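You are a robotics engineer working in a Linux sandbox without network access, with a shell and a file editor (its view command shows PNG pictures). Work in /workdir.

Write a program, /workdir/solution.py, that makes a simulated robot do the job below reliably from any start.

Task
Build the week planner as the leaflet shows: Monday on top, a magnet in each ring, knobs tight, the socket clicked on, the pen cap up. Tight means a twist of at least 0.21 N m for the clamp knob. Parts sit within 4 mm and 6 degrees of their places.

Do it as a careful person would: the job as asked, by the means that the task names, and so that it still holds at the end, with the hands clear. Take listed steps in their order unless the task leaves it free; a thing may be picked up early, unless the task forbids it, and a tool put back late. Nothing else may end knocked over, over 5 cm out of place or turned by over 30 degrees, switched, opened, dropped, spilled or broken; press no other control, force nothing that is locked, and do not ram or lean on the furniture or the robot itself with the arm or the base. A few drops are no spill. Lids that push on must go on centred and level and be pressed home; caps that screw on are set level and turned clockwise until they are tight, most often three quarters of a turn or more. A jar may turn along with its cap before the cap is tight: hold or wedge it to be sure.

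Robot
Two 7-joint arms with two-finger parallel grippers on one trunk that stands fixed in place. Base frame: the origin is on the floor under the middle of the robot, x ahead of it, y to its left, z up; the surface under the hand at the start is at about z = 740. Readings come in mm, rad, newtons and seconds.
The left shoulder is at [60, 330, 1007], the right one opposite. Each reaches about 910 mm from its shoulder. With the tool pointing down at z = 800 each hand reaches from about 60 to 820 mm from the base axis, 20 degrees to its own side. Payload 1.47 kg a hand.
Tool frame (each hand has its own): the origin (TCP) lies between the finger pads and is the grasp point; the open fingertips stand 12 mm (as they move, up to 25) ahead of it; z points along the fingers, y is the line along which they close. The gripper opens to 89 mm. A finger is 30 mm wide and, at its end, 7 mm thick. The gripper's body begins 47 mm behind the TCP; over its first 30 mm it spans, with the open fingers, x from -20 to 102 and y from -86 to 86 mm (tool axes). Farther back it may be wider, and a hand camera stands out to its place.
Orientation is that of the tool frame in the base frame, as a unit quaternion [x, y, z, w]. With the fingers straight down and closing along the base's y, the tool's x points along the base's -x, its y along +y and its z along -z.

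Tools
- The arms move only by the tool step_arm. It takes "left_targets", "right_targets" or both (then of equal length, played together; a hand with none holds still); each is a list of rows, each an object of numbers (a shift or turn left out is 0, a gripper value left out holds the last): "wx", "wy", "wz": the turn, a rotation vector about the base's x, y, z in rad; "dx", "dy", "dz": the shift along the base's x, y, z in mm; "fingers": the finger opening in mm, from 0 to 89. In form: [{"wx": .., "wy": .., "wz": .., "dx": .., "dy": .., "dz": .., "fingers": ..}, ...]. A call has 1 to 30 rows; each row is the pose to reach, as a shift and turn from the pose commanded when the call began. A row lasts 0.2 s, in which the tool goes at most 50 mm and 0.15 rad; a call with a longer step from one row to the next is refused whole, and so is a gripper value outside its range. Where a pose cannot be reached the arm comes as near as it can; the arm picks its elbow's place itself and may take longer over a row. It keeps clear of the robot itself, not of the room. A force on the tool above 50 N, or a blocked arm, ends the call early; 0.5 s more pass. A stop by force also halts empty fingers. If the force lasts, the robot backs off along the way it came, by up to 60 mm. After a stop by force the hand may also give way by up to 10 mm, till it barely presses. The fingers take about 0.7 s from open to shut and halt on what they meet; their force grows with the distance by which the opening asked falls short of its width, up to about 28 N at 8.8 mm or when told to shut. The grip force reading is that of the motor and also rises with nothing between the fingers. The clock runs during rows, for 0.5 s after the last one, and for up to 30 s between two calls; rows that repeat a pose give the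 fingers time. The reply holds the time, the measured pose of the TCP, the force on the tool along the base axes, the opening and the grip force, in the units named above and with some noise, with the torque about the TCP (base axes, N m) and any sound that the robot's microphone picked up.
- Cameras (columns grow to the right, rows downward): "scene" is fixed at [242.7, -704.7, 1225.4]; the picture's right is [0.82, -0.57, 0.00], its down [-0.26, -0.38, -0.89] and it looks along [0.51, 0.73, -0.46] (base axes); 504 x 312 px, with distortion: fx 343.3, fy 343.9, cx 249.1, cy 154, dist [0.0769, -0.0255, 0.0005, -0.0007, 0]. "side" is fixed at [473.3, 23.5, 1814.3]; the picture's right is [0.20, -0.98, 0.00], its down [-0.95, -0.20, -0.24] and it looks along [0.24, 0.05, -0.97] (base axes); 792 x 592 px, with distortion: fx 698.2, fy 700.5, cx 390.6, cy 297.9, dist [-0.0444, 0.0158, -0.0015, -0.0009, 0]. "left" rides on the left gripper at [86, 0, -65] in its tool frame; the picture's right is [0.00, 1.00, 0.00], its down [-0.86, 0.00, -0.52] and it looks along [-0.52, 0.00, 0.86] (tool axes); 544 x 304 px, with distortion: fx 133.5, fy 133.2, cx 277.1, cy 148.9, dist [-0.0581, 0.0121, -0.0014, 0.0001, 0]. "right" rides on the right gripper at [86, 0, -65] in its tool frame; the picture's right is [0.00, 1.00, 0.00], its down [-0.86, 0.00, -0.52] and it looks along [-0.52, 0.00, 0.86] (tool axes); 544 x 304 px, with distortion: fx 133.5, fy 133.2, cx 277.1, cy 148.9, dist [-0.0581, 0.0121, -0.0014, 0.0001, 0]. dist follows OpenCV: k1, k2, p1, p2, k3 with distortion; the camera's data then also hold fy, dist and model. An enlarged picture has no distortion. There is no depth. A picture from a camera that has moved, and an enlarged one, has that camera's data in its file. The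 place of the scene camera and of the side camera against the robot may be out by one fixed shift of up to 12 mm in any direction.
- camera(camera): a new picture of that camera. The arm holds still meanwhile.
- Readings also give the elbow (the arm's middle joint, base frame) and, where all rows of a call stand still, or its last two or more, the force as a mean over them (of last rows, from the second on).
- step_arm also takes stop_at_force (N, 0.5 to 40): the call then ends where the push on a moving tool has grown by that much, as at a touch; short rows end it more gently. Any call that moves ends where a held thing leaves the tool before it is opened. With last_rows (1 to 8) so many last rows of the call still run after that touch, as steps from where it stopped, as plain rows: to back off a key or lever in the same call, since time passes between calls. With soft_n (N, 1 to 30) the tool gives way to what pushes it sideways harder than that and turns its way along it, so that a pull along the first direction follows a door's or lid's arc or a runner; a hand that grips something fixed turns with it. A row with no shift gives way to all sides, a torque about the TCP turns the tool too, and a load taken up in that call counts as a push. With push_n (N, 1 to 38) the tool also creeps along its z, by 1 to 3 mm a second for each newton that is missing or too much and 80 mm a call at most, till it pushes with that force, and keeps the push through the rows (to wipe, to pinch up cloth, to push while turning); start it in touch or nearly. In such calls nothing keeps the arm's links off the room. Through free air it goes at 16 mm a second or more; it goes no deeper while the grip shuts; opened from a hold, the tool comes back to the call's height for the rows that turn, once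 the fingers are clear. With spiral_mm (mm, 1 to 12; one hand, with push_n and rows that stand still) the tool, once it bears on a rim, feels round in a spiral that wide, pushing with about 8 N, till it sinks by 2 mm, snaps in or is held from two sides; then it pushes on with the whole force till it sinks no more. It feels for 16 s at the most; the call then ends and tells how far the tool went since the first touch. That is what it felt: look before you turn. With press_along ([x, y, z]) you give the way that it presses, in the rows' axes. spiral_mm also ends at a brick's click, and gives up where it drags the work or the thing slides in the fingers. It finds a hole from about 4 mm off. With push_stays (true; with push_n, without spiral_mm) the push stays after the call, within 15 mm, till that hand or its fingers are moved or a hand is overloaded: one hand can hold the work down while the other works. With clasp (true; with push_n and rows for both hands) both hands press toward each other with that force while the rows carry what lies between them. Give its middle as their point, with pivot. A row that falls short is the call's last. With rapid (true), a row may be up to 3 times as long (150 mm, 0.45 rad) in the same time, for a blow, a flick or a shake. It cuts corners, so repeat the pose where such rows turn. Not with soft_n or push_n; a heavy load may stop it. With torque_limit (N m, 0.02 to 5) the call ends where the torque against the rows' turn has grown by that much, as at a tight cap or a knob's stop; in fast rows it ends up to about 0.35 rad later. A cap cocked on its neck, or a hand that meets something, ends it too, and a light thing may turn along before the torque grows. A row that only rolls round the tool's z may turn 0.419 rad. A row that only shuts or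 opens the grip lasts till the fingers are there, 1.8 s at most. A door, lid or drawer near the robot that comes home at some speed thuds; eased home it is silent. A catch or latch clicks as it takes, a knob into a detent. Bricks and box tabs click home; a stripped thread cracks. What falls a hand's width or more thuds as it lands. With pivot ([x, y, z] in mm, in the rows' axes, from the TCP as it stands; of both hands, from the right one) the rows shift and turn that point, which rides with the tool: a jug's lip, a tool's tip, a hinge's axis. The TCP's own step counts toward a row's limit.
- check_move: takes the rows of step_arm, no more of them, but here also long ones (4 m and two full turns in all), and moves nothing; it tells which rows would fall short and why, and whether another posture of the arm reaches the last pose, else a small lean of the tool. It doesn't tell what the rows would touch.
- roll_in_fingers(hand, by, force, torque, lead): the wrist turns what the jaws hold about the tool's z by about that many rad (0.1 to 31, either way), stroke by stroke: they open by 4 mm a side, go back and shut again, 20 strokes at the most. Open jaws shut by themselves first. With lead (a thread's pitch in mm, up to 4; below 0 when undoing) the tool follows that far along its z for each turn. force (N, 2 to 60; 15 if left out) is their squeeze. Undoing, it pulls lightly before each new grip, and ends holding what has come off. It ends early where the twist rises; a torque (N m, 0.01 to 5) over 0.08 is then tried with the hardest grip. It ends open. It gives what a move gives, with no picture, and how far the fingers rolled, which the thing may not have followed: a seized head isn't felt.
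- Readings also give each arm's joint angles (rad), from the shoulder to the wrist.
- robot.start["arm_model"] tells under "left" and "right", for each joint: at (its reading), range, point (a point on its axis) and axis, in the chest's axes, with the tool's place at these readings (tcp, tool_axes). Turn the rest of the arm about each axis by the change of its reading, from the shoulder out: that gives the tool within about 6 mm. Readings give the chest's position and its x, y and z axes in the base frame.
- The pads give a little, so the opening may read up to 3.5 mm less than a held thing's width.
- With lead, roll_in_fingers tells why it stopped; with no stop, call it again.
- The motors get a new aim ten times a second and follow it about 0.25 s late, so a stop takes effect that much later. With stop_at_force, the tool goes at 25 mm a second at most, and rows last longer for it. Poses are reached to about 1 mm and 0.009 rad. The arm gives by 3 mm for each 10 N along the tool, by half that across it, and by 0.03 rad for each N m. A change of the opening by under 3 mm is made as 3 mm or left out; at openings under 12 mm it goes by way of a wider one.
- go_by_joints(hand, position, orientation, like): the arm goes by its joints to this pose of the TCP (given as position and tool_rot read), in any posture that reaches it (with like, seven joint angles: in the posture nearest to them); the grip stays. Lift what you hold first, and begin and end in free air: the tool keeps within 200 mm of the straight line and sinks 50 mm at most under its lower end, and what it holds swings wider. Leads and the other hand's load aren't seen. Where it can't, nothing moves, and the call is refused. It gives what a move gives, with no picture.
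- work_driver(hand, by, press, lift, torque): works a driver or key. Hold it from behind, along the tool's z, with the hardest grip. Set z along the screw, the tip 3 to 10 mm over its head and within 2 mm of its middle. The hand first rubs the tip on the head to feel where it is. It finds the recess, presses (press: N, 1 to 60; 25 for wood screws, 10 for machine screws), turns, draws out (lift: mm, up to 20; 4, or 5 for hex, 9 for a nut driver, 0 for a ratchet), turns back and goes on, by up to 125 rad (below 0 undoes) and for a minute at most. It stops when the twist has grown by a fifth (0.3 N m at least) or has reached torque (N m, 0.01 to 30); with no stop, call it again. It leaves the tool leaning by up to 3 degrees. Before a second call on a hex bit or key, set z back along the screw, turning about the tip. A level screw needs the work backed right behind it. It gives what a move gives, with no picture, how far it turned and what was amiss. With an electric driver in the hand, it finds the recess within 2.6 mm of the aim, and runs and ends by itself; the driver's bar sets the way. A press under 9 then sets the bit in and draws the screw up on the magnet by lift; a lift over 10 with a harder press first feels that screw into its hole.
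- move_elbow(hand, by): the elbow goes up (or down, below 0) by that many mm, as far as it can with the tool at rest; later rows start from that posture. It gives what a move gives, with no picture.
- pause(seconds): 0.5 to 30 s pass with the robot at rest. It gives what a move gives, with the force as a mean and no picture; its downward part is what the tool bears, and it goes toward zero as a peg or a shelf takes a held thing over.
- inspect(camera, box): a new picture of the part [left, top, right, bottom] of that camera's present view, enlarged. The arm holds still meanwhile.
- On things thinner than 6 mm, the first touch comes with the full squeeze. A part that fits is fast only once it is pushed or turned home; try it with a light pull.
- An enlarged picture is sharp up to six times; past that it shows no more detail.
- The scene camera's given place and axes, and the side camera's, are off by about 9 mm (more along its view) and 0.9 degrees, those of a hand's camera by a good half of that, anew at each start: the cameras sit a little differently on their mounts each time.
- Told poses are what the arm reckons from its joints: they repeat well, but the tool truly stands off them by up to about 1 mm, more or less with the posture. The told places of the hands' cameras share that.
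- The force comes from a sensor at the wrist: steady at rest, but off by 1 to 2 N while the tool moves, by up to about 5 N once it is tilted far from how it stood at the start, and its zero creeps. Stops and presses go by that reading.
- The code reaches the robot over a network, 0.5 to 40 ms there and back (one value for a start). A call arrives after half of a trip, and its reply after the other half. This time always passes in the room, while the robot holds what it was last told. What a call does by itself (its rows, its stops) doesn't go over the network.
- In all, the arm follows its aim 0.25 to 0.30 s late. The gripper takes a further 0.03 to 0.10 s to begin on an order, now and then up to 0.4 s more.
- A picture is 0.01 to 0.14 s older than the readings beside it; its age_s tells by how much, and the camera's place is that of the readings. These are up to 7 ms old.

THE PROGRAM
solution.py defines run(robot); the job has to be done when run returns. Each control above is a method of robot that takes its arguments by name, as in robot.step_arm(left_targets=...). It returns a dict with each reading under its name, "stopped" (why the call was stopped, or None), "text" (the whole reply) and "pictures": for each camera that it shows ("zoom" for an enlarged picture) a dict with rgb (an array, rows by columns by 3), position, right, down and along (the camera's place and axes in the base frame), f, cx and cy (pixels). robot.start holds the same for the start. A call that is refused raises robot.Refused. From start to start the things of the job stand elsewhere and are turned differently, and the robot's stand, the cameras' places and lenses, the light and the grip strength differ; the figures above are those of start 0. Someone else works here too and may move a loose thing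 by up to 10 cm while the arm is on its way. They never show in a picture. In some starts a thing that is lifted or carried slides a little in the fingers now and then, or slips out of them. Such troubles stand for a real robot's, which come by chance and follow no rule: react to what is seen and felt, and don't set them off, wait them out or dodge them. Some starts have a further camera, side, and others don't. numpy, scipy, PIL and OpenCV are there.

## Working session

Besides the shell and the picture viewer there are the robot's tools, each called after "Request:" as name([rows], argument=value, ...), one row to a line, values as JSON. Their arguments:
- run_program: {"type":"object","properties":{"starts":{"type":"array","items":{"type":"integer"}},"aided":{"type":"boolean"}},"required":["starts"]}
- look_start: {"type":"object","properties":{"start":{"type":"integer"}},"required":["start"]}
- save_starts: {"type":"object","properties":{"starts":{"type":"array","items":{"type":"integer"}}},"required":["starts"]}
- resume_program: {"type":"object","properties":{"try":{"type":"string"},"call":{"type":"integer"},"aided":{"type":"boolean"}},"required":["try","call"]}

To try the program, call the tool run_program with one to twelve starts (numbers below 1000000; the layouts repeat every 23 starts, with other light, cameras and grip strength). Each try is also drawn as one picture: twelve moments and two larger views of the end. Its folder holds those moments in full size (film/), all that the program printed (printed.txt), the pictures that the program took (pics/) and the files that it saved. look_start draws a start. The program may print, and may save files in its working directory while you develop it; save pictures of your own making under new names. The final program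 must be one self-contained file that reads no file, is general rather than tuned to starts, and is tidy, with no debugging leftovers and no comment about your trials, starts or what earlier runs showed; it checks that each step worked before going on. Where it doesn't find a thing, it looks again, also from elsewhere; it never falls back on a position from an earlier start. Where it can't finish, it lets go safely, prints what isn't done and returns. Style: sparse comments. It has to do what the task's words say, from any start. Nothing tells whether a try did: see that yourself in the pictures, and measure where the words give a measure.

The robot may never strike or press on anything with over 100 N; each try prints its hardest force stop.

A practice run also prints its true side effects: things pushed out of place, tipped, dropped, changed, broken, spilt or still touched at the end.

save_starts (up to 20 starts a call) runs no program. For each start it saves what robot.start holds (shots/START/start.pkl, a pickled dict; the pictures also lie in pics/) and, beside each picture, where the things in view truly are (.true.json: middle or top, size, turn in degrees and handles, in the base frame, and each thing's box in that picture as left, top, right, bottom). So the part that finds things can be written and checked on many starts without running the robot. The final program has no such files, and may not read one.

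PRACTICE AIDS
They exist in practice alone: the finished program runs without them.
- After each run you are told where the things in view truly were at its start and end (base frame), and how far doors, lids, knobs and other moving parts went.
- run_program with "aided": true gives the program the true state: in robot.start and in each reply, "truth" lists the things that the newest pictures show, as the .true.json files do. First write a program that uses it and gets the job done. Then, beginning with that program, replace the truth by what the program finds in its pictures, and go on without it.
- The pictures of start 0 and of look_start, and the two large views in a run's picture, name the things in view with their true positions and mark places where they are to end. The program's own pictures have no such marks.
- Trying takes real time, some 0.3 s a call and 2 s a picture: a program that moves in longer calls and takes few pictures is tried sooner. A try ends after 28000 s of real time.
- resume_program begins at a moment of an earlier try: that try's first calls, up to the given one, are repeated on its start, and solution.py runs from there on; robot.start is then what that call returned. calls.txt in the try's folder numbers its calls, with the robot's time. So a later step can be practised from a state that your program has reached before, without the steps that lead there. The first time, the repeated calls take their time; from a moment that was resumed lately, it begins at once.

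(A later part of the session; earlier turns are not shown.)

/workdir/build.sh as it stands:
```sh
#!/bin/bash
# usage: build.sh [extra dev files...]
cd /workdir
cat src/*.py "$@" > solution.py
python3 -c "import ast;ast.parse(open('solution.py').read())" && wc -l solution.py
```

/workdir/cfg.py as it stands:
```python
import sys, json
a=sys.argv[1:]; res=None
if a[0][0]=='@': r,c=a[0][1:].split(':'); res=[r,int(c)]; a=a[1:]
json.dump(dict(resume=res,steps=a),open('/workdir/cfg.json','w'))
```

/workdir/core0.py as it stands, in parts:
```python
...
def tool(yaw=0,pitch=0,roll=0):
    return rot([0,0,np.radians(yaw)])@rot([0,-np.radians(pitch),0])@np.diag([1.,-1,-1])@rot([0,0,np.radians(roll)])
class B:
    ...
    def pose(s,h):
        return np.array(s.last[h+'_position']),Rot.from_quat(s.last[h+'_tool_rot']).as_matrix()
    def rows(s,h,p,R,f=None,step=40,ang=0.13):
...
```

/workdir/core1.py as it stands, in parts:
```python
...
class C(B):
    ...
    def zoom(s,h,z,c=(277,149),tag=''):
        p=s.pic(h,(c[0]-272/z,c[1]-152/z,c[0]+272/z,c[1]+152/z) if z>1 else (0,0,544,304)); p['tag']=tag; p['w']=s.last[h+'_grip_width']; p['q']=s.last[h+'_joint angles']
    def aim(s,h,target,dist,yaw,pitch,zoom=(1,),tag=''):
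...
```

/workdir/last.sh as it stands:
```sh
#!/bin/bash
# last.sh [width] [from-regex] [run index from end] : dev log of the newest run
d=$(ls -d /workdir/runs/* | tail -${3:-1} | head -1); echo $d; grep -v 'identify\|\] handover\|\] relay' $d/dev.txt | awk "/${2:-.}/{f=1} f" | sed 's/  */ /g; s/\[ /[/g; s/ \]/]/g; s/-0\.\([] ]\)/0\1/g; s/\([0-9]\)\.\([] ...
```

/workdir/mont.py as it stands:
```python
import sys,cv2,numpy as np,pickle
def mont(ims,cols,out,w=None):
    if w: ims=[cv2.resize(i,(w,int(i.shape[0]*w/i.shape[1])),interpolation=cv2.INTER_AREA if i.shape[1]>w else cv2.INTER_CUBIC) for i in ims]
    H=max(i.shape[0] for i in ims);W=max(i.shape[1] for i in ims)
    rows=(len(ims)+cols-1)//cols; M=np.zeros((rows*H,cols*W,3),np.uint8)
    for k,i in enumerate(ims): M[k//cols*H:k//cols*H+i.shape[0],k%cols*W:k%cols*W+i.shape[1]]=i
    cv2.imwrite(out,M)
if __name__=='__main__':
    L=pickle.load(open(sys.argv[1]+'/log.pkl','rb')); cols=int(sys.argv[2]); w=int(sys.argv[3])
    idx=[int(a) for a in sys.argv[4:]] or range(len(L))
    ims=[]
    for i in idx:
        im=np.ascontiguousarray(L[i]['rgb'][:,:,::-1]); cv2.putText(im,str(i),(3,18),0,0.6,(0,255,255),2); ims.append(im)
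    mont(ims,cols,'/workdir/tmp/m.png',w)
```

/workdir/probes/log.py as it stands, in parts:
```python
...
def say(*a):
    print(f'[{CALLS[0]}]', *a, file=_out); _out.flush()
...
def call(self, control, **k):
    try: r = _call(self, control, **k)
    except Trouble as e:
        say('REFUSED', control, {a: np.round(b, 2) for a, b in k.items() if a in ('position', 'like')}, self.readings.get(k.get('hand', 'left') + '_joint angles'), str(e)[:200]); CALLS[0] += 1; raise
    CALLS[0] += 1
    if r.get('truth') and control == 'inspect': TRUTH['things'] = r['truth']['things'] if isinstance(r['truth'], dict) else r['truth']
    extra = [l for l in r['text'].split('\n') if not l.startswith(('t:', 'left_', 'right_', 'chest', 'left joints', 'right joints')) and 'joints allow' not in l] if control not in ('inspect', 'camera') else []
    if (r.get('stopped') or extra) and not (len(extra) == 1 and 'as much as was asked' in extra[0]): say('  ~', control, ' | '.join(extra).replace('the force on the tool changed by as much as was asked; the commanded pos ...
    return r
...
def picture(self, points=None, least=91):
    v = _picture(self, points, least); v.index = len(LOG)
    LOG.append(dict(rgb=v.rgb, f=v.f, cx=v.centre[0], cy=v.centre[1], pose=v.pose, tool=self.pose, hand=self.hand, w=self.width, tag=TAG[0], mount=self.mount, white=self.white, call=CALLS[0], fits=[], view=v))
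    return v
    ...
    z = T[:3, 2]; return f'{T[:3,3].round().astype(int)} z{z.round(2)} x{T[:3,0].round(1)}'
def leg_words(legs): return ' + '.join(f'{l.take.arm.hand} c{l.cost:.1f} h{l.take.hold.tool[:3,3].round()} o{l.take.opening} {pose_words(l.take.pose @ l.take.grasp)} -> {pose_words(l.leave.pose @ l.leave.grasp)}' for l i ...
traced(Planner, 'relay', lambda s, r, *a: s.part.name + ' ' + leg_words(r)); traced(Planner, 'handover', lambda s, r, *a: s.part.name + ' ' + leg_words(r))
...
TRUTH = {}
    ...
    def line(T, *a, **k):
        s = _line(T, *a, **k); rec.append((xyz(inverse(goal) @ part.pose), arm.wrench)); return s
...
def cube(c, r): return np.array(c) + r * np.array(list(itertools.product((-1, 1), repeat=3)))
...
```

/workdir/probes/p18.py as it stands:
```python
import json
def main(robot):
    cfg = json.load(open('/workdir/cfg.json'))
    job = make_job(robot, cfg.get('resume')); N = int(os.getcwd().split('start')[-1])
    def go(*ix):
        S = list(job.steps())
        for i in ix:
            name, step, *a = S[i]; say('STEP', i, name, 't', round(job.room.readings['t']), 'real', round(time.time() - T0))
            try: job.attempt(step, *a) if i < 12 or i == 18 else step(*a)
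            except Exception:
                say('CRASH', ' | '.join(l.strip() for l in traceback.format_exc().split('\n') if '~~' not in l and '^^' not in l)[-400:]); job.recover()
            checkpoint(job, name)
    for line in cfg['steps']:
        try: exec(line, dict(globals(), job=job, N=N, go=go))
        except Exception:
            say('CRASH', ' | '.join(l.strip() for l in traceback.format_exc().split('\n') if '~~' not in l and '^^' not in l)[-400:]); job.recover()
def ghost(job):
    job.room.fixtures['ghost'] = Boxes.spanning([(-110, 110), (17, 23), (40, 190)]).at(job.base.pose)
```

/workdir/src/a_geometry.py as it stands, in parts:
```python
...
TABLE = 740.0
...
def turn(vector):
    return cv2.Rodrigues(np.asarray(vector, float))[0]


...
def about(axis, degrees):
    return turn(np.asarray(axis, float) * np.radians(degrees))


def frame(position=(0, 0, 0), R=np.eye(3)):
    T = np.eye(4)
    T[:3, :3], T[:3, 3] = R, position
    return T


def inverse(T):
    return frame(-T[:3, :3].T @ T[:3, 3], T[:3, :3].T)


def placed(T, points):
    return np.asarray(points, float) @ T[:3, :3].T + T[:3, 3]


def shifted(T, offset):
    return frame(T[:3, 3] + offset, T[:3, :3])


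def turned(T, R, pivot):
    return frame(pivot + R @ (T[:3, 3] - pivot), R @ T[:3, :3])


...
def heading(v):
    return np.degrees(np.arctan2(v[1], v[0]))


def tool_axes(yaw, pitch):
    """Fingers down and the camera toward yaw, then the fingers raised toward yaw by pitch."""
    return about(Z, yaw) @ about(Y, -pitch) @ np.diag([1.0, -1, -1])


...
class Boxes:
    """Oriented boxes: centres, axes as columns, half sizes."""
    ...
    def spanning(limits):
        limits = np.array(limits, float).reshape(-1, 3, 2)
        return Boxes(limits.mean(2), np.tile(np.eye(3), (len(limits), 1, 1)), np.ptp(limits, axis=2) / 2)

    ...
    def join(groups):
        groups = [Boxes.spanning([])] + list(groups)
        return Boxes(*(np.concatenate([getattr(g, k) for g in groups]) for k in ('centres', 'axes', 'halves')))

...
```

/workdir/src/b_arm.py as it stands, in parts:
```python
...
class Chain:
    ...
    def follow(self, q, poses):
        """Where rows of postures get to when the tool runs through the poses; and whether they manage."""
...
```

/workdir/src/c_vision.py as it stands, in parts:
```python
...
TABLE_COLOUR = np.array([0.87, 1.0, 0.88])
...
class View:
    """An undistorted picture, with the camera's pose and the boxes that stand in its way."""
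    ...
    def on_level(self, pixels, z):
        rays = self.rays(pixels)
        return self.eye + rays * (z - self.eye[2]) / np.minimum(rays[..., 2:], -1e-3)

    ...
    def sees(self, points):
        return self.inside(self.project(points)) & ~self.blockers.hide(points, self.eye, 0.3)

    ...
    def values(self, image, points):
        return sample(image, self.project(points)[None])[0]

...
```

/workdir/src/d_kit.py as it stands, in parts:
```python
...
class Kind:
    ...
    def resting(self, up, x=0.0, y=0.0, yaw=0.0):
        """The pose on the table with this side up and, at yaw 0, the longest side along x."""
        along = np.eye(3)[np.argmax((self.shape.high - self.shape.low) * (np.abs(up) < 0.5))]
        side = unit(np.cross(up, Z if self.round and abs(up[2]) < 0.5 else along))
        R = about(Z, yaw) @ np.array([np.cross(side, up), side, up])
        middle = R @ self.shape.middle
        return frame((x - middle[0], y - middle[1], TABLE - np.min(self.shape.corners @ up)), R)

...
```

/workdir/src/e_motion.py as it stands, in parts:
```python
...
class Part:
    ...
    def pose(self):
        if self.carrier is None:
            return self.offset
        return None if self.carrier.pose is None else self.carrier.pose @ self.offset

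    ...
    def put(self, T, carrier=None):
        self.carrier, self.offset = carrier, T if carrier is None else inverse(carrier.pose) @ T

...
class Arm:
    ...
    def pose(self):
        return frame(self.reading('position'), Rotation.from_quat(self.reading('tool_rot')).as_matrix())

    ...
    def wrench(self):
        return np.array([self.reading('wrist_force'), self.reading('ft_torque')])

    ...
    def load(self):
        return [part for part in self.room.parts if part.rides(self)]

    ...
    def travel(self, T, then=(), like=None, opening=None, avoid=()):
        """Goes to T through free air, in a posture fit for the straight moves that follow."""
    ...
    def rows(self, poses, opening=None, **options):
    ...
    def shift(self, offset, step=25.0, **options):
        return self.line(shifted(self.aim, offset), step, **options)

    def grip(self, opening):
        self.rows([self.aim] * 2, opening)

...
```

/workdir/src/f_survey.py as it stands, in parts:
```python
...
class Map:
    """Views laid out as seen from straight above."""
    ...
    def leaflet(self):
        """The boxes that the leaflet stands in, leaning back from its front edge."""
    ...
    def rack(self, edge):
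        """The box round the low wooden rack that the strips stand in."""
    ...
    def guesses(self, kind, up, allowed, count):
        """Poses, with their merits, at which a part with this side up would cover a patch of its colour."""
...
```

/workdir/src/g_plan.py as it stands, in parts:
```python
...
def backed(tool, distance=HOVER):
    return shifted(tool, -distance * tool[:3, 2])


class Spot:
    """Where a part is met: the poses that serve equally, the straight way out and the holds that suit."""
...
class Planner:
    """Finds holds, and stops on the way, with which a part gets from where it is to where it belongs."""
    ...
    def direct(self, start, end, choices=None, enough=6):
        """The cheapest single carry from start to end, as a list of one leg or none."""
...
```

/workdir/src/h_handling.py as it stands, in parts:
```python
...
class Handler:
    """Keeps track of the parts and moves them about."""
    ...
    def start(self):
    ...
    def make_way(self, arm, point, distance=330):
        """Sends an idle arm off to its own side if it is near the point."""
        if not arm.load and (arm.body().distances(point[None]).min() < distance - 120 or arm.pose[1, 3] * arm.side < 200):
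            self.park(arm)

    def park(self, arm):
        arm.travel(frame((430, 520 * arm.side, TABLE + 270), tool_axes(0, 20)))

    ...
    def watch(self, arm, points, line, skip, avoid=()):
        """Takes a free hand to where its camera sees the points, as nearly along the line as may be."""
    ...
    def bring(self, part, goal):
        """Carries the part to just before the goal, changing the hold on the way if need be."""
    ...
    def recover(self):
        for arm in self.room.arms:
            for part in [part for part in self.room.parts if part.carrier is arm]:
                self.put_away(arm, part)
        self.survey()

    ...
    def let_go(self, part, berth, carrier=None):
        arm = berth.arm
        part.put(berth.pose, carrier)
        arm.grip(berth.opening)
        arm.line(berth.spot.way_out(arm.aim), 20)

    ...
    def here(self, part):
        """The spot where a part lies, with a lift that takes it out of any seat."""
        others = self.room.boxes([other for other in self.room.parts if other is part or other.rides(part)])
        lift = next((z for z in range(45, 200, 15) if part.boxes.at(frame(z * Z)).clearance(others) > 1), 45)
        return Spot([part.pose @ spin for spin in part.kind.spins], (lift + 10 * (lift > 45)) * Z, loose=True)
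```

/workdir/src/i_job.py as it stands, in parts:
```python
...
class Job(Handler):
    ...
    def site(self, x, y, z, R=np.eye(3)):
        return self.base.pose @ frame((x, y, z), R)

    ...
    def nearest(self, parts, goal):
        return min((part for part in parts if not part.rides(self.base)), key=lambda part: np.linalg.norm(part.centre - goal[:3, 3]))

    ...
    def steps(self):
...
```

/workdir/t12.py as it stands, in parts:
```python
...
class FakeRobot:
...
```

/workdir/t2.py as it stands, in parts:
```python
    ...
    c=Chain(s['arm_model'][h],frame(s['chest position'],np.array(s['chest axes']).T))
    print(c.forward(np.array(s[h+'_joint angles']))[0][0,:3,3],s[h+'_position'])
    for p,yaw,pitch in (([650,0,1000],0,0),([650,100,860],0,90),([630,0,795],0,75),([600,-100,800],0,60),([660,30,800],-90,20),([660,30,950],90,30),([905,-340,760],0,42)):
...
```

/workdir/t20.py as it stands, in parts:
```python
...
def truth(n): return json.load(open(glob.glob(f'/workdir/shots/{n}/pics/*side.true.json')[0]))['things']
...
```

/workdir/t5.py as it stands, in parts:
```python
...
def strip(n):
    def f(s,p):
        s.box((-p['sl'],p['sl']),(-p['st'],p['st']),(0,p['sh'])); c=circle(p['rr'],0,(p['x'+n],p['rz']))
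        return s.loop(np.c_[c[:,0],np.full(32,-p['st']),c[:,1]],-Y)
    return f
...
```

View /workdir/tmp/m.png

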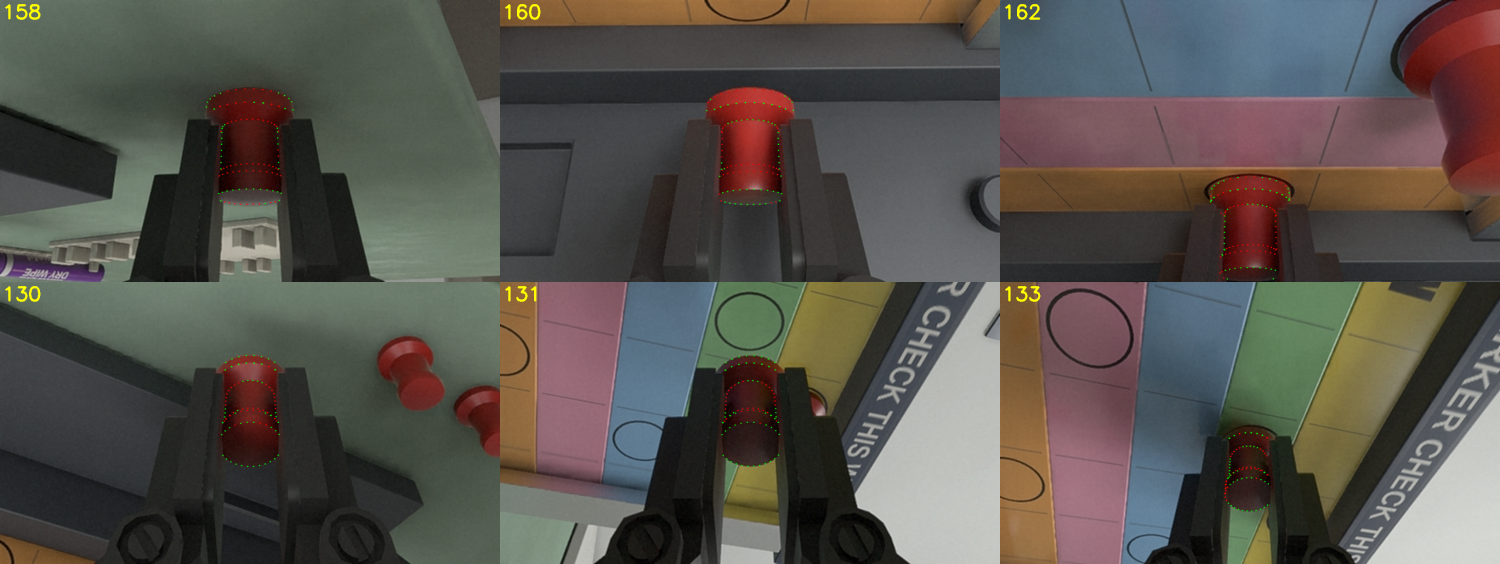

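```bash
cd /workdir && cat >> probes/p18.py <<'EOF'
def magtest(job, level, x, want, pitch0=True, profile=False, trials=()):
    goal = job.strips[level].pose @ frame((x, -3, 15), about(X, 90)); out = goal[:3, 2]
    m = job.nearest(job.magnets, goal)
    ok = lambda h: (h.tool[2, 2] < -0.999) == pitch0 and h.tool[2, 2] < -0.95
    planner = Planner(job.room, m); best = None
    for h in [h for h in planner.holds if ok(h)][:4]:
        poses = [goal @ s for s in m.kind.spins if abs(abs((goal @ s @ h.tool)[2, 1]) - want) < 0.2]
        spot = Spot(poses, 35 * out, lambda hold: hold is h)
        if planner.direct(job.here(m), spot): break
    b = job.bring(m, spot); arm = b.arm; tool = b.pose @ inverse(m.offset)
    def true():
        arm.picture(cube(goal[:3, 3], 30)); t = min((t for t in TRUTH['things'] if 'magnet' in t['name']), key=lambda t: np.linalg.norm(t['centre'] - goal[:3, 3]))
        return placed(inverse(goal), t['centre']).round().astype(int)
    def approach(limit, step, log=False):
        arm.line(shifted(tool, 6 * out), 5); arm.shift(0 * Z); rest = arm.wrench[0]; rec = []
        for h in np.arange(5, -6, -step):
            arm.line(shifted(tool, h * out)); f = (arm.wrench[0] - rest) @ out; rec.append('%.1f:%.1f' % ((arm.pose - tool)[:3, 3] @ out, f))
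            if f > limit: break
        if log: say('IN', ' '.join(rec))
        return h, rest, rec[-1]
    if profile:
        h, rest, _ = approach(3, 0.5, True); rec = []
        for h in np.arange(h, 9, 0.5):
            arm.line(shifted(tool, h * out)); rec.append('%.1f:%.1f' % ((arm.pose - tool)[:3, 3] @ out, (arm.wrench[0] - rest) @ out))
        say('OUT', ' '.join(rec))
    for limit, openings in trials:
        h, rest, last = approach(limit, 1); a = true(); seq = []
        for o in openings: arm.grip(o); seq.append(true() - a)
        say('REL', limit, openings, last, a, *seq, (arm.wrench[0] - rest).round(1))
        if np.abs(seq[-1]).max() > 9: break
        arm.shift(goal[:3, :3] @ (seq[-1] * [1, 1, 0])); arm.grip(4); arm.shift(8 * out, 2, stop_at_force=12)
    else:
        approach(1.5, 1); arm.grip(36)
    m.put(b.pose, job.base); arm.grip(36); arm.line(backed(arm.aim))
EOF
python3 cfg.py "go(*range(6))" "magtest(job,1,-70,0,True,True,[(1.2,[36])]*3+[(3,[36])]*2+[(1.2,[20,36])]*2)" "magtest(job,1,70,1,True,False,[(1.2,[36])]*3+[(3,[36])]*2+[(1.2,[20,36])]*2)" "magtest(job,0,0,0,False,True,[(1.2,[36])]*3+[(3,[36])]*2+[(1.2,[20,36])]*2)" ; ./build.sh probes/log.py probes/p18.py
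```

```text
2061 solution.py
```

Request:
run_program(starts=[9], aided=true)

```text
start 9: the program ran to its end; ended at 583 s after 507 calls; force stops 0; side effects: none; picture: runs/030_start9/film.png
truly, at the start (base frame, mm): planner base middle [791.0, 38.0, 760.0], turned -88.0 degrees; grooved post middle [670.0, -137.0, 751.0], turned -85.0 degrees; grooved post middle [682.0, -205.0, 751.0], turned -98.0 degrees; head rail middle [751.0, -281.0, 750.0], turned 1.0 degrees; day strip middle [716.0, 355.0, 759.0], turned -90.0 degrees; pin magnet middle [682.0, 169.0, 751.0], turned -111.0 degrees; day strip middle [544.0, 331.0, 755.0], turned -88.0 degrees; pin magnet middle [674.0, 1.0, 751.0], turned -64.0 degrees; day strip middle [773.0, 369.0, 755.0], turned -91.0 degrees; pin magnet middle [519.0, 61.0, 751.0], turned -61.0 degrees; day strip middle [623.0, 358.0, 759.0], turned -92.0 degrees; pin magnet middle [554.0, 13.0, 751.0], turned -117.0 degrees; day strip middle [680.0, 355.0, 759.0], turned -90.0 degrees; pin magnet middle [663.0, 63.0, 751.0], turned -57.0 degrees; planner pen middle [825.0, 320.0, 751.0], turned -180.0 degrees; mini eraser middle [829.0, -356.0, 753.0], turned 10.0 degrees
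truly, at the end (base frame, mm): planner base middle [600.0, 36.0, 760.0], turned -90.0 degrees; grooved post middle [620.0, -79.0, 856.0], turned 90.0 degrees; grooved post middle [620.0, 151.0, 856.0], turned -90.0 degrees; head rail middle [751.0, -281.0, 750.0], turned 1.0 degrees; day strip middle [620.0, 37.0, 795.0], turned -90.0 degrees; pin magnet middle [602.0, -400.0, 752.0], turned 144.0 degrees; day strip middle [544.0, 331.0, 755.0], turned -88.0 degrees; pin magnet middle [523.0, -221.0, 752.0], turned -5.0 degrees; day strip middle [773.0, 369.0, 755.0], turned -91.0 degrees; pin magnet middle [543.0, -379.0, 752.0], turned -31.0 degrees; day strip middle [623.0, 358.0, 759.0], turned -92.0 degrees; pin magnet middle [522.0, -159.0, 752.0], turned -117.0 degrees; day strip middle [680.0, 355.0, 759.0], turned -90.0 degrees; pin magnet middle [622.0, -340.0, 752.0], turned -102.0 degrees; planner pen middle [825.0, 320.0, 751.0], turned -180.0 degrees; mini eraser middle [829.0, -356.0, 753.0], turned 10.0 degrees
```

```bash
cd /workdir; ./last.sh 260 | grep 'TROUBLE\|STEP\|CRASH\|found'; ./last.sh 330 'STEP 5' | grep -v ' see \| site \|held' | head -50
```

```text
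[0] STEP 0 finding the parts t 0 real 1
[34] found 8 13 8.7 base [792 38 761]; head [752 -280 750]; post [683 -205 751]; post [671 -137 751]; Frid [717 356 759]; Thur [545 331 755]; Wedn [774 369 755]; Tues [624 359 758]; Mond [681 356 759]; pen [827 320 749]; sock [725 -330 764]; magn [555 13 752];
[34] STEP 1 placing the base t 31 real 37
[154] found 40 45 1.0 base [712 36 762]
[178] STEP 2 the right post t 216 real 202
[249] STEP 3 the left post t 293 real 292
[297] STEP 4 the Friday strip t 347 real 349
[361] STEP 5 the Thursday strip t 420 real 417
[361] TROUBLE the Thursday strip is out of reach
[379] found 73 78 0.4 
[379] TROUBLE the Thursday strip is out of reach
[395] found 79 84 0.4 
[395] TROUBLE the Thursday strip is out of reach
[411] found 85 90 0.4 
[411] TROUBLE the Thursday strip is out of reach
[427] found 91 96 0.4 
[427] TROUBLE the Thursday strip is out of reach
[443] found 97 102 0.4 
[443] TROUBLE the Thursday strip is out of reach
[443] CRASH t) | File "solution.py", line 1725, in fit_in | berth = self.insert(part, goal, depth, **options) | File "solution.py", line 1555, in insert | berth = self.bring(part, spot) | File "solution.py", line 1511, in bring | self.clear_round(part) | File 
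[459] found 103 108 0.4 
[459] TROUBLE there is no way to bring the magnet to its place
[459] CRASH try: exec(line, dict(globals(), job=job, N=N, go=go)) | File "<string>", line 1, in <module> | File "solution.py", line 2037, in magtest | b = job.bring(m, spot); arm = b.arm; tool = b.pose @ inverse(m.offset) | File "solution.py", line 1520, in br
[475] found 109 114 0.4 
[475] TROUBLE there is no way to bring the magnet to its place
[475] CRASH try: exec(line, dict(globals(), job=job, N=N, go=go)) | File "<string>", line 1, in <module> | File "solution.py", line 2037, in magtest | b = job.bring(m, spot); arm = b.arm; tool = b.pose @ inverse(m.offset) | File "solution.py", line 1520, in br
[491] found 115 120 0.4 
[491] TROUBLE there is no way to bring the magnet to its place
[491] CRASH try: exec(line, dict(globals(), job=job, N=N, go=go)) | File "<string>", line 1, in <module> | File "solution.py", line 2037, in magtest | b = job.bring(m, spot); arm = b.arm; tool = b.pose @ inverse(m.offset) | File "solution.py", line 1520, in br
[507] found 121 126 0.4 
/workdir/runs/030_start9
[361] STEP 5 the Thursday strip t 420 real 417
[361] TROUBLE the Thursday strip is out of reach
[379] found 73 78 0.4 
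[379] TROUBLE the Thursday strip is out of reach
[395] found 79 84 0.4 
[395] TROUBLE the Thursday strip is out of reach
[411] found 85 90 0.4 
[411] TROUBLE the Thursday strip is out of reach
[427] found 91 96 0.4 
[427] TROUBLE the Thursday strip is out of reach
[443] found 97 102 0.4 
[443] TROUBLE the Thursday strip is out of reach
[443] CRASH t) | File "solution.py", line 1725, in fit_in | berth = self.insert(part, goal, depth, **options) | File "solution.py", line 1555, in insert | berth = self.bring(part, spot) | File "solution.py", line 1511, in bring | self.clear_round(part) | File "solution.py", line 1600, in clear_round | raise Trouble(f'the {part.n
[459] found 103 108 0.4 
[459] TROUBLE there is no way to bring the magnet to its place
[459] CRASH try: exec(line, dict(globals(), job=job, N=N, go=go)) | File "<string>", line 1, in <module> | File "solution.py", line 2037, in magtest | b = job.bring(m, spot); arm = b.arm; tool = b.pose @ inverse(m.offset) | File "solution.py", line 1520, in bring | raise Trouble(f'there is no way to bring the {part.name} to its 
[475] found 109 114 0.4 
[475] TROUBLE there is no way to bring the magnet to its place
[475] CRASH try: exec(line, dict(globals(), job=job, N=N, go=go)) | File "<string>", line 1, in <module> | File "solution.py", line 2037, in magtest | b = job.bring(m, spot); arm = b.arm; tool = b.pose @ inverse(m.offset) | File "solution.py", line 1520, in bring | raise Trouble(f'there is no way to bring the {part.name} to its 
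[491] found 115 120 0.4 
[491] TROUBLE there is no way to bring the magnet to its place
[491] CRASH try: exec(line, dict(globals(), job=job, N=N, go=go)) | File "<string>", line 1, in <module> | File "solution.py", line 2037, in magtest | b = job.bring(m, spot); arm = b.arm; tool = b.pose @ inverse(m.offset) | File "solution.py", line 1520, in bring | raise Trouble(f'there is no way to bring the {part.name} to its 
[507] found 121 126 0.4 
```

```bash
cd /workdir && for f in t14 t16 t20; do echo "== $f"; cat $f.py | cut -c1-220 | head -48; done
```

```text
== t14
from t12 import *
run=sys.argv[1]; V=views(run); idx=[i for i,v in enumerate(V) if abs(v.p['tool'][2,3]-1020)<3][:6]
job,vs,chart=offline(run,idx)
_b=Sighting.best_lookalike; ims=[]
def b(self,sigma,bias=0.04):
    if self.kind.colour in sys.argv[2:]:
        for s in [self]+[Sighting(self.kind,self.pose@f,self.views,sigma) for f in self.kind.lookalikes[1:]]:
            print(self.kind.colour,s.pose[:3,0].round(1),s.pose[:3,2].round(1),'q %.2f sc %.2f mm %.2f n %d'%(s.quality,s.fit.score,s.mismatch,s.marks),placed(s.pose,s.kind.shape.middle))
        v=self.views[-1]; im=overlay(v,s=3); u=(v.project(placed(self.pose,self.kind.shape.corners))*3).astype(int); lo=np.maximum(u.min(0)-20,0); hi=u.max(0)+20; im=im[lo[1]:hi[1],lo[0]:hi[0]]
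        ims.append(im if im.shape[1]>im.shape[0] else np.ascontiguousarray(np.rot90(im)))
    return _b(self,sigma,bias)
Sighting.best_lookalike=b
job.identify(job.room.parts,{p:None for p in job.room.parts},vs); mont(ims,1,'tmp/m.png')
== t16
from t12 import *
run=sys.argv[1]; idx=list(range(int(sys.argv[2]),int(sys.argv[3])+1)); job,vs,chart=offline(run,idx); ims=[]
for p in job.room.parts:
    if p.kind.colour in sys.argv[4:]:
        k=p.kind; tone=chart.tone(k.colour,TABLE+(30 if 'strip' in p.name else 16)); ims.append(cv2.cvtColor((tone[:280,330:][::-1,::-1]*255).astype(np.uint8),cv2.COLOR_GRAY2BGR))
        for up in k.ups:
            for m,T in chart.guesses(k,up,chart.XS[:,None]<900,2):
                s=job.sight(k,T,vs); print(k.colour,up,placed(T,k.shape.middle),placed(s.pose,k.shape.middle),'m %.2f q %.2f sc %.2f fill %.2f'%(m,s.quality,s.fit.score,k.fill(s.pose,s.views)),[vs.index(v)+idx[0] for v i
mont(ims,len(ims),'tmp/m.png')
== t20
from t12 import *
import json
def truth(n): return json.load(open(glob.glob(f'/workdir/shots/{n}/pics/*side.true.json')[0]))['things']
import glob
if __name__=='__main__':
  for n in (2,9,10,17):
    job=Job(FakeRobot(n)); t=[t for t in truth(n) if 'base' in t['name']][0]
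    job.room.fixtures.pop('rack'); job.room.fixtures['leaflet']=Boxes.spanning([(900,1200),(-400,400),(740,1000)])
    job.base.put(frame((*t['centre'][:2],TABLE),about(Z,t['yaw'])))
    out=[]
    for _ in [0]:
        out.append(len(Planner(job.room,job.base).berths(job.here(job.base),3)))
    print(n,t['centre'][:2],t['yaw'],out,end=' | ')
```

```bash
cd /workdir && cat t12.py t10.py | cut -c1-240; cat lib.py | cut -c1-200 | head -40; python3 - <<'EOF'
import json,glob
t=json.load(open(glob.glob('/workdir/shots/7/pics/*side.true.json')[0]))['things']
for x in t: print({k:v for k,v in x.items() if k not in('box',)})
EOF
```

```text
from t10 import *
class FakeRobot:
    def __init__(s,n): s.start=pickle.load(open(f'/workdir/shots/{n}/start.pkl','rb'))
def offline(run,idx,n=0):
    V=views(run); job=Job(FakeRobot(n)); vs=[V[i] for i in idx]
    chart=Map(vs); job.edge=chart.table_edge(); job.room.fixtures.update(leaflet=chart.leaflet(), rack=chart.rack(job.edge))
    return job,vs,chart
if __name__=='__main__':
    for run in ('011_start7','011_start8'):
        V=views(run); print([ (i,v.p['hand'],round(v.f)) for i,v in enumerate(V)][:16])
        idx=[i for i,v in enumerate(V) if abs(v.p['tool'][2,3]-1020)<3][:6]
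        job,vs,chart=offline(run,idx)
        ims=[]
        for kind in (job.base.kind,job.posts[0].kind):
            tone=chart.tone(kind.colour,TABLE+16); ims.append(cv2.cvtColor((tone[::-1,::-1]*255).astype(np.uint8),cv2.COLOR_GRAY2BGR))
            for up in kind.ups:
                for T in chart.guesses(kind,up,chart.XS[:,None]<900,4):
                    s=job.sight(kind,T,vs); print(kind.colour,placed(T,kind.shape.middle),placed(s.pose,kind.shape.middle),'%.2f %.2f %.2f'%(s.quality,s.fit.score,kind.fill(s.pose,s.views)))
        mont(ims,2,f'tmp/m{run[-1]}.png')
    mont([cv2.imread('tmp/m7.png'),cv2.imread('tmp/m8.png')],1,'tmp/m.png',1100)
from lib import *
def views(run):
    out=[]
    for p in pickle.load(open(f'/workdir/runs/{run}/log.pkl','rb')):
        v=View(p,p['pose'],p['white']); v.p=p; v.blockers=Boxes(**p['blockers']); out.append(v)
    return out
def kinds(): return dict(base=base_kind(),post=post_kind(),rail=rail_kind(),knob=knob_kind(),magnet=magnet_kind(),eraser=eraser_kind(),socket=socket_kind(),pen=pen_kind(),**{c:strip_kind(c) for c in DAYS.values()})
def calib(V):
    mount=V[0].p['mount']; shots=[(finger_outline(v.p['w']),v) for v in V]
    for sigma in ((4, 4, 7, 0.6, 0.6, 0.6), (1, 1, 1.5, 0.4, 0.4, 0.4)):
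        for _,v in shots: v.pose=mount; v.blockers=Boxes.join([])
        fit=Fit(shots,np.eye(4),sigma,axes=mount[:3,:3],pivot=mount[:3,3]); mount=inverse(fit.pose)@mount
    for v in V: v.pose=mount
    return mount,fit
if __name__=='__main__':
    L=views('011_start4'); ims=[]
    for i in (0,4,7,10):
        m,f=calib(L[i:i+3]); print(f.score,xyz(inverse(L[0 if i==0 else 4].p['mount'])@m)); ims+=[overlay(v,items=[(finger_outline(v.p['w']),np.eye(4))],s=1,gamma=0.6) for v in L[i:i+3]]
    mont(ims,3,'tmp/m.png',480)
import glob,pickle,sys,time
exec(''.join(open(f).read() for f in sorted(glob.glob('/workdir/src/*.py'))))
from mont import mont
np.set_printoptions(suppress=True,linewidth=200,precision=2)
def overlay(view,fit=None,s=2,items=(),gamma=0.8):
    im=cv2.resize(np.clip((view.rgb[:,:,::-1]/255.)**gamma*255,0,255).astype(np.uint8),None,fx=s,fy=s,interpolation=cv2.INTER_CUBIC)
    for sh,T in items:
        tr=Trace(sh,T,view,None,np.eye(3),T[:3,3],np.ones(7),3)
        if tr.count:
            w=tr.match(np.zeros(7),1.5)[1]/tr.weight
            for u,k in zip(tr.pixels,w): cv2.circle(im,tuple(((u+0.5)*s*16-8).astype(int)),14,(0,255,0) if k>0.4 else (0,0,255),-1,cv2.LINE_AA,4)
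    return im
def se3(x): return frame(x[:3],turn(np.radians(x[3:6])))
def xyz(T): return np.r_[T[:3,3],np.degrees(turn_vector(T[:3,:3]))]
{'name': 'planner base', 'centre': [699.0, 53.0, 760.0], 'size': [270.0, 120.0, 40.0], 'yaw': -115.0, 'tilt': 0, 'foot_top_z': [740.0, 780.0]}
{'name': 'grooved post', 'centre': [714.0, -154.0, 751.0], 'size': [22.0, 22.0, 221.0], 'yaw': -82.0, 'tilt': 90, 'foot_top_z': [740.0, 762.0]}
{'name': 'grooved post', 'centre': [696.0, -228.0, 751.0], 'size': [22.0, 22.0, 221.0], 'yaw': -89.0, 'tilt': 90, 'foot_top_z': [740.0, 762.0]}
{'name': 'head rail', 'centre': [666.0, -284.0, 750.0], 'size': [270.0, 22.0, 20.0], 'yaw': 4.0, 'tilt': 0, 'foot_top_z': [740.0, 760.0]}
{'name': 'day strip', 'centre': [729.0, 360.0, 759.0], 'size': [224.0, 6.0, 30.0], 'yaw': -90.0, 'tilt': 0, 'foot_top_z': [744.0, 774.0]}
{'name': 'pin magnet', 'centre': [559.0, 146.0, 751.0], 'size': [22.0, 21.0, 23.0], 'yaw': -70.0, 'tilt': 0, 'foot_top_z': [740.0, 763.0]}
{'name': 'day strip', 'centre': [553.0, 373.0, 755.0], 'size': [224.0, 6.0, 30.0], 'yaw': -90.0, 'tilt': 0, 'foot_top_z': [740.0, 770.0]}
{'name': 'pin magnet', 'centre': [531.0, 94.0, 751.0], 'size': [22.0, 21.0, 23.0], 'yaw': -107.0, 'tilt': 0, 'foot_top_z': [740.0, 763.0]}
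{'name': 'day strip', 'centre': [787.0, 340.0, 743.0], 'size': [224.0, 6.0, 30.0], 'yaw': -91.0, 'tilt': 90, 'foot_top_z': [740.0, 746.0]}
{'name': 'pin magnet', 'centre': [531.0, 46.0, 751.0], 'size': [22.0, 21.0, 23.0], 'yaw': -88.0, 'tilt': 0, 'foot_top_z': [740.0, 763.0]}
{'name': 'day strip', 'centre': [573.0, 353.0, 743.0], 'size': [224.0, 6.0, 30.0], 'yaw': -90.0, 'tilt': 90, 'foot_top_z': [740.0, 746.0]}
{'name': 'pin magnet', 'centre': [555.0, -9.0, 751.0], 'size': [22.0, 21.0, 23.0], 'yaw': -87.0, 'tilt': 0, 'foot_top_z': [740.0, 763.0]}
{'name': 'day strip', 'centre': [671.0, 333.0, 759.0], 'size': [224.0, 6.0, 30.0], 'yaw': -105.0, 'tilt': 0, 'foot_top_z': [744.0, 774.0]}
{'name': 'pin magnet', 'centre': [535.0, -97.0, 751.0], 'size': [22.0, 21.0, 23.0], 'yaw': -76.0, 'tilt': 0, 'foot_top_z': [740.0, 763.0]}
{'name': 'planner pen', 'centre': [825.0, 320.0, 751.0], 'size': [16.0, 16.0, 134.0], 'yaw': -180.0, 'tilt': 90, 'foot_top_z': [743.0, 759.0]}
{'name': 'mini eraser', 'centre': [879.0, -278.0, 753.0], 'size': [71.0, 33.0, 27.0], 'yaw': -8.0, 'tilt': 0, 'foot_top_z': [740.0, 767.0]}
```

```bash
cd /workdir && cat > mklay.py <<'EOF'
from t20 import *
out={}
for n in range(23):
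    job=Job(FakeRobot(n)); p=job.room.robot.start['pictures']['side']; T=truth(n)
    K=np.array([[p['f'],0,p['cx']],[0,p['fy'],p['cy']],[0,0,1]]); d=np.array(p['dist'])
    obj=np.array([t['centre'] for t in T if 'strip' not in t['name']],float)
    side=json.load(open(glob.glob(f'shots/{n}/pics/*side.true.json')[0]))
    key=[k for k in T[0] if 'box' in k][0]
    img=np.array([[(t[key][0]+t[key][2])/2,(t[key][1]+t[key][3])/2] for t in T if 'strip' not in t['name']],float)
    R=np.c_[p['right'],p['down'],p['along']]; pose=frame(p['position'],Rotation.from_matrix(R).as_matrix())
    K2=K.copy(); K2[1,1]=K2[0,0]
    v=View(dict(p,rgb=cv2.undistort(p['rgb'],K,d,None,K2)),pose,np.ones(3))
    u=cv2.undistortPoints(img[:,None],K,d,None,K2)[:,0]
    for _ in range(2):
        g=np.array([v.on_level(a,o[2]) for a,o in zip(u,obj)]); c=g.mean(0)
        a=np.sum(np.cross(g-c,obj-obj.mean(0))[:,2])/np.sum((g-c)[:,:2]**2)
        v.pose=shifted(turned(v.pose,turn(a*Z),c),(obj-g).mean(0))
    ground=np.array([(x,y,TABLE) for x in range(520,860,8) for y in range(-560,560,8)])
    v.white=np.median(v.values(v.image,ground[v.sees(ground)]),0)/TABLE_COLOUR
    chart=Map([v]); edge=487; rack=chart.rack(edge); leaf=chart.leaflet()
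    al=(chart.XS[:,None]>500)&(chart.XS[:,None]<950)&(chart.YS<-305)&(chart.YS>-520)
    kn=[T_ for m,T_ in chart.guesses(job.knobs[0].kind,Z,al,2)]; so=[T_ for m,T_ in chart.guesses(job.socket.kind,Z,al,1)]
    out[n]=dict(rack=vars(rack),leaflet=vars(leaf),knobs=kn,socket=so,truth=T)
    print(n,'rack',*[np.r_[rack.centres[0,:2],rack.halves[0,:2],heading(rack.axes[0][:,0])].round().astype(int) for _ in rack.centres],'leaf',*[(placed(frame(leaf.centres[0],leaf.axes[0]),[-leaf.halves[0,0],0,0])[:2].round().astype(int),round(heading(leaf.axes[0][:,0])),round(leaf.halves[0,1])) for _ in leaf.centres[:1]],*[k[:2,3].round().astype(int) for k in kn+so])
pickle.dump(out,open('layouts.pkl','wb'))
EOF
python3 mklay.py 2>&1 | sed 's/array//g; s/  */ /g'
```

```text
0 rack [679 355 76 84 90] leaf (([923, -7]), 0, 219) [ 636 -382] [ 568 -368] [ 772 -326]
1 rack [1019 28 170 108 82] leaf (([896, -57]), -7, 218) [ 564 -364] [ 700 -392] [ 708 -322]
2 rack [679 357 86 78 1] leaf (([920, -87]), 19, 218) [ 650 -350] [ 656 -410] [ 722 -352]
3 rack [683 354 77 86 90] leaf (([982, 89]), 7, 218) [ 596 -378] [ 542 -340] [ 744 -344]
4 rack [677 356 77 84 90] leaf (([978, 138]), -10, 218) [ 638 -342] [ 570 -372] [ 734 -370]
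5 rack [673 359 78 78 90] leaf (([929, 53]), -4, 220) [ 542 -328] [ 614 -352] [ 764 -336]
6 rack [682 360 79 87 89] leaf (([871, 87]), 0, 221) [ 634 -400] [ 666 -324]
7 rack [686 356 78 88 89] leaf (([953, -55]), -5, 220) [ 596 -352] [ 696 -348]
8 rack [681 360 79 88 90] leaf (([842, -23]), 3, 221) [ 652 -326] [ 550 -340] [ 716 -348]
9 rack [680 357 78 85 90] leaf (([963, 171]), -13, 220) [ 710 -384] [ 566 -314] [ 718 -316]
Traceback (most recent call last):
 File "/workdir/mklay.py", line 9, in <module>
 img=np.([[(t[key][0]+t[key][2])/2,(t[key][1]+t[key][3])/2] for t in T if 'strip' not in t['name']],float)
 ~^^^^^
KeyError: 'box'
```

```bash
cd /workdir && sed -i "s/if 'strip' not in t\['name'\]\]/if 'strip' not in t['name'] and 'box' in t]/g; s/key=\[k for k in T\[0\] if 'box' in k\]\[0\]/key='box'/" mklay.py && sed -i "s/^    print(n,'rack'.*/    print(n,len(T),len(leaf.centres),len(kn),len(so),end=' | ')/" mklay.py && python3 mklay.py
cat > dry.py <<'EOF'
"""dry.py LAYOUT.. : kinematic rehearsal without vision"""
from t20 import *
import traceback
LAY=pickle.load(open('/workdir/layouts.pkl','rb')); VERB='v' in sys.argv
def say(*a):
    if VERB: print('   ',*a)
class Dry(FakeRobot):
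    class Refused(Exception): pass
    def __init__(s,n): super().__init__(n); s.floor=dict(left=0,right=0); s.t=0; s.calls=0
    def reply(s,hand,q,T,w=None):
        s.t+=1.5; s.calls+=1
        r={'t':s.t,'stopped':None,'text':'rose to the torque, heard: click',hand+'_joint angles':q,hand+'_position':T[:3,3],hand+'_tool_rot':Rotation.from_matrix(T[:3,:3]).as_quat()}
        if w is not None:
            if w>s.floor[hand]: s.floor[hand]=0
            r[hand+'_grip_width']=max(w,s.floor[hand])
        return r
    def go_by_joints(s,hand,position,orientation,like): return s.reply(hand,np.array(like),frame(position,Rotation.from_quat(orientation).as_matrix()))
    def roll_in_fingers(s,hand,**k): a=getattr(s.room,hand); return s.reply(hand,a.joints,a.pose,44)
    def step_arm(s,left_targets=None,right_targets=None,**k):
        a=s.room.left if left_targets else s.room.right; rows=left_targets or right_targets
        P=[frame(a.aim[:3,3]+[r['dx'],r['dy'],r['dz']],turn([r['wx'],r['wy'],r['wz']])@a.aim[:3,:3]) for r in rows]
        tr,good=a.chain.follow([a.joints],P)
        if not good[0]: s.notes.append('short:'+s.step)
        return s.reply(a.hand,tr[0,-1],P[-1],rows[-1].get('fingers'))
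def pose_words(T): return f'{T[:3,3].round().astype(int)} z{T[:3,2].round(2)} x{T[:3,0].round(1)}'
def leg_words(l): return f'{l.take.arm.hand} c{l.cost:.1f} h{l.take.hold.tool[:3,3].round()} o{l.take.opening} {pose_words(l.take.pose @ l.take.grasp)} -> {pose_words(l.leave.pose @ l.leave.grasp)}'
_take=Handler.take
def take(s,part,leg):
    say('TAKE',part.name,leg_words(leg)); r=s.room.robot; r.takes+=1; g=leg.take.arm.grip
    def grip(o): r.floor[leg.take.arm.hand]=leg.take.hold.width; g(o)
    leg.take.arm.grip=grip
    try: _take(s,part,leg)
    finally: del leg.take.arm.grip
Handler.take=take
nop=lambda *a,**k: None
Handler.look_at=Handler.look_in_hand=Handler.confirm=Handler.survey=nop; Handler.line_up=lambda *a: True
def lower(part,goal,*a,**k): part.carrier.line(goal@inverse(part.offset)); return 0
Handler.lower=staticmethod(lower)
class V0:
    def __init__(s,arm): s.pose=arm.pose@arm.mount
Handler.view_on_site=lambda s,arm,*a: V0(arm)
exec(open('/workdir/dry_hooks.py').read())
def setup(n):
    robot=Dry(n); job=Job(robot); robot.room=room=job.room; robot.notes=[]; robot.takes=0; robot.step=''; L=LAY[n%23]; job.edge=487
    room.fixtures['rack']=Boxes.spanning([(595,765),(277,433),(TABLE,TABLE+17)]); room.fixtures['leaflet']=Boxes(**L['leaflet'])
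    by=lambda w:[t for t in L['truth'] if w in t['name']]
    def put(p,t,up,yaw):
        T=p.kind.resting(np.array(up,float),*t['centre'][:2],yaw); p.put(shifted(T,(t['foot_top_z'][0]-TABLE)*Z))
    t=by('base')[0]; job.base.put(frame((*t['centre'][:2],TABLE),about(Z,t['yaw'])))
    for p,t in zip(job.posts,by('post')):
        put(p,t,Y,t['yaw']+90)
        if p.pose[1,0]>0: put(p,t,-Y,t['yaw']+90)
        if p.pose[0,2]<0: p.put(p.pose@p.kind.lookalikes[1])
    put(job.rail,by('rail')[0],Z,by('rail')[0]['yaw'])
    for p,t in zip(job.strips,by('strip')):
        up=Z if t['tilt']<45 else Y if (n%23,p.kind.colour) in ((7,'green'),(12,'pink')) else -Y
        put(p,t,up,t['yaw'])
        if p.pose[1,0]>0: put(p,t,up,t['yaw']+180)
    for p,t in zip(job.magnets,by('magnet')): put(p,t,Z,0)
    t=(by('eraser') or [dict(centre=[860,-340,753],yaw=0,foot_top_z=[740])])[0]; put(job.eraser,t,Z,t['yaw'])
    put(job.pen,dict(centre=[825,320,751],foot_top_z=[743]),X,90)
    if job.pen.pose[1,2]>0: job.pen.put(job.pen.pose@job.pen.kind.lookalikes[1])
    for p,T in zip(job.knobs,L['knobs']+[job.knobs[0].kind.resting(Z,530,-420),job.knobs[0].kind.resting(Z,620,-430)]): p.put(T)
    job.socket.put((L['socket']+[job.socket.kind.resting(Z,740,-350)])[0])
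    job.park(room.left); room.right.travel(frame((600,30,TABLE+280),tool_axes(0,30)))
    return job
def rehearse(n,upto=99):
    job=setup(n); r=job.room.robot; out=[]; t0=time.time()
    for i,(name,step,*a) in enumerate(list(job.steps())[:upto]):
        if i==0: continue
        r.step=str(i); r.takes=0; say('STEP',i,name); t1=time.process_time()
        try: step(*a)
        except Trouble as e:
            out.append(f'{i}:FAIL({e})')
            try: job.recover()
            except Trouble as e: out.append(f'RECOVER({e})'); break
            continue
        if r.takes>1 or time.process_time()-t1>25: out.append(f'{i}:{r.takes}'+(f'/{time.process_time()-t1:.0f}s' if time.process_time()-t1>25 else ''))
    if upto==99: print(n,job.base.pose[:2,3].round(),*out,*set(r.notes),r.calls,f'{time.time()-t0:.0f}s',flush=True)
    return job
if __name__=='__main__':
    for n in sys.argv[1:]:
        if n.isdigit(): rehearse(int(n))
EOF
cat > dry_hooks.py <<'EOF'
def find_rings(self):
    arm, faces = self.room.left, [placed(strip.pose, strip.kind.inner[:20]) for strip in self.strips]
    self.make_way(arm.other, self.base.centre)
    self.watch(arm, np.vstack(faces), self.base.pose[:3, 1], self.strips)
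    for l,(s,x) in enumerate(zip(self.strips,(34,-36,70,0,34))): self.rings[l]=self.site(x,17,55+30*l,about(X,90))
Job.find_rings=find_rings
def stick(self, level):
    goal = self.rings[level]; magnet = self.nearest(self.magnets, goal)
    berth = self.bring(magnet, Spot([goal @ spin for spin in magnet.kind.spins], 35 * goal[:3, 2]))
    self.lower(magnet, berth.pose); self.let_go(magnet, berth, self.base)
Job.stick_magnet=stick
EOF
export OMP_NUM_THREADS=1 OPENBLAS_NUM_THREADS=1; (timeout 560 python3 dry.py 0 9 7 > tmp/d1.txt 2>&1 &  timeout 560 python3 dry.py 1 8 12 > tmp/d2.txt 2>&1; wait); cat tmp/d1.txt tmp/d2.txt | cut -c1-700
```

```text
0 16 4 2 1 | 1 16 4 2 1 | 2 16 4 2 1 | 3 16 4 2 1 | 4 16 4 2 1 | 5 16 4 2 1 | 6 16 4 1 1 | 7 16 4 1 1 | 8 16 4 2 1 | 9 16 4 2 1 | 10 16 4 2 1 | 11 16 4 2 1 | 12 16 4 0 1 | 13 16 4 2 1 | 14 16 4 2 1 | 15 16 4 2 1 | 16 16 4 2 1 | 17 16 4 2 1 | 18 16 4 2 1 | 19 16 4 2 1 | 20 16 4 2 1 | 21 16 4 2 1 | 22 16 4 1 1 | Traceback (most recent call last):
  File "/workdir/dry.py", line 83, in <module>
    if n.isdigit(): rehearse(int(n))
                    ~~~~~~~~^^^^^^^^
  File "/workdir/dry.py", line 72, in rehearse
    try: step(*a)
         ~~~~^^^^
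  File "<string>", line 1750, in screw_knob
NameError: name 'say' is not defined
Traceback (most recent call last):
  File "/workdir/dry.py", line 83, in <module>
    if n.isdigit(): rehearse(int(n))
                    ~~~~~~~~^^^^^^^^
  File "/workdir/dry.py", line 72, in rehearse
    try: step(*a)
         ~~~~^^^^
  File "<string>", line 1750, in screw_knob
NameError: name 'say' is not defined
```

```bash
cd /workdir && sed -i "s/^class Dry(FakeRobot):/import lib; lib.say=lambda *a: None\nclass Dry(FakeRobot):/" dry.py && cat > d2.sh <<'EOF'
#!/bin/bash
# d2.sh layouts... : dry runs on two cores
export OMP_NUM_THREADS=1 OPENBLAS_NUM_THREADS=1; cd /workdir
printf '%s\n' "$@" | xargs -P 2 -I{} sh -c 'python3 dry.py {} 2>&1 | tail -3' | cut -c1-600
EOF
chmod +x d2.sh; timeout 570 ./d2.sh 0 9 7 1 8 12
```

```text
0 [620.  36.] 1:4 2:2 11:2 18:FAIL(the left arm has no way to [463. -11. 787.]) 544 37s
9 [600.  36.] 1:6 2:2 6:FAIL(the left arm has no way to [772. 324. 845.]) 11:2 14:FAIL(the right arm has no way to [549.  36. 885.]) 18:FAIL(the left arm has no way to [443. -11. 787.]) 559 45s
<string>:1234: UserWarning: Optimal rotation is not uniquely or poorly defined for the given sets of vectors.
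7 [650.  20.] 2:2 6:FAIL(the Wednesday strip is out of reach) 7:2 11:2 18:FAIL(the left arm has no way to [493. -27. 787.]) 483 41s
1 [630.  20.] 2:2 4:3 11:2 18:2 19:FAIL(the left arm has no way to [ 445. -147.  805.]) 502 37s
8 [650.  28.] 1:2 2:2 10:FAIL(there is no way to bring the knob to its place) 11:2 18:2 476 34s
12 [600.  44.] 1:5 2:2 5:2 11:2 16:FAIL(the right arm has no way to [549.  78. 827.]) 18:2 563 39s
```

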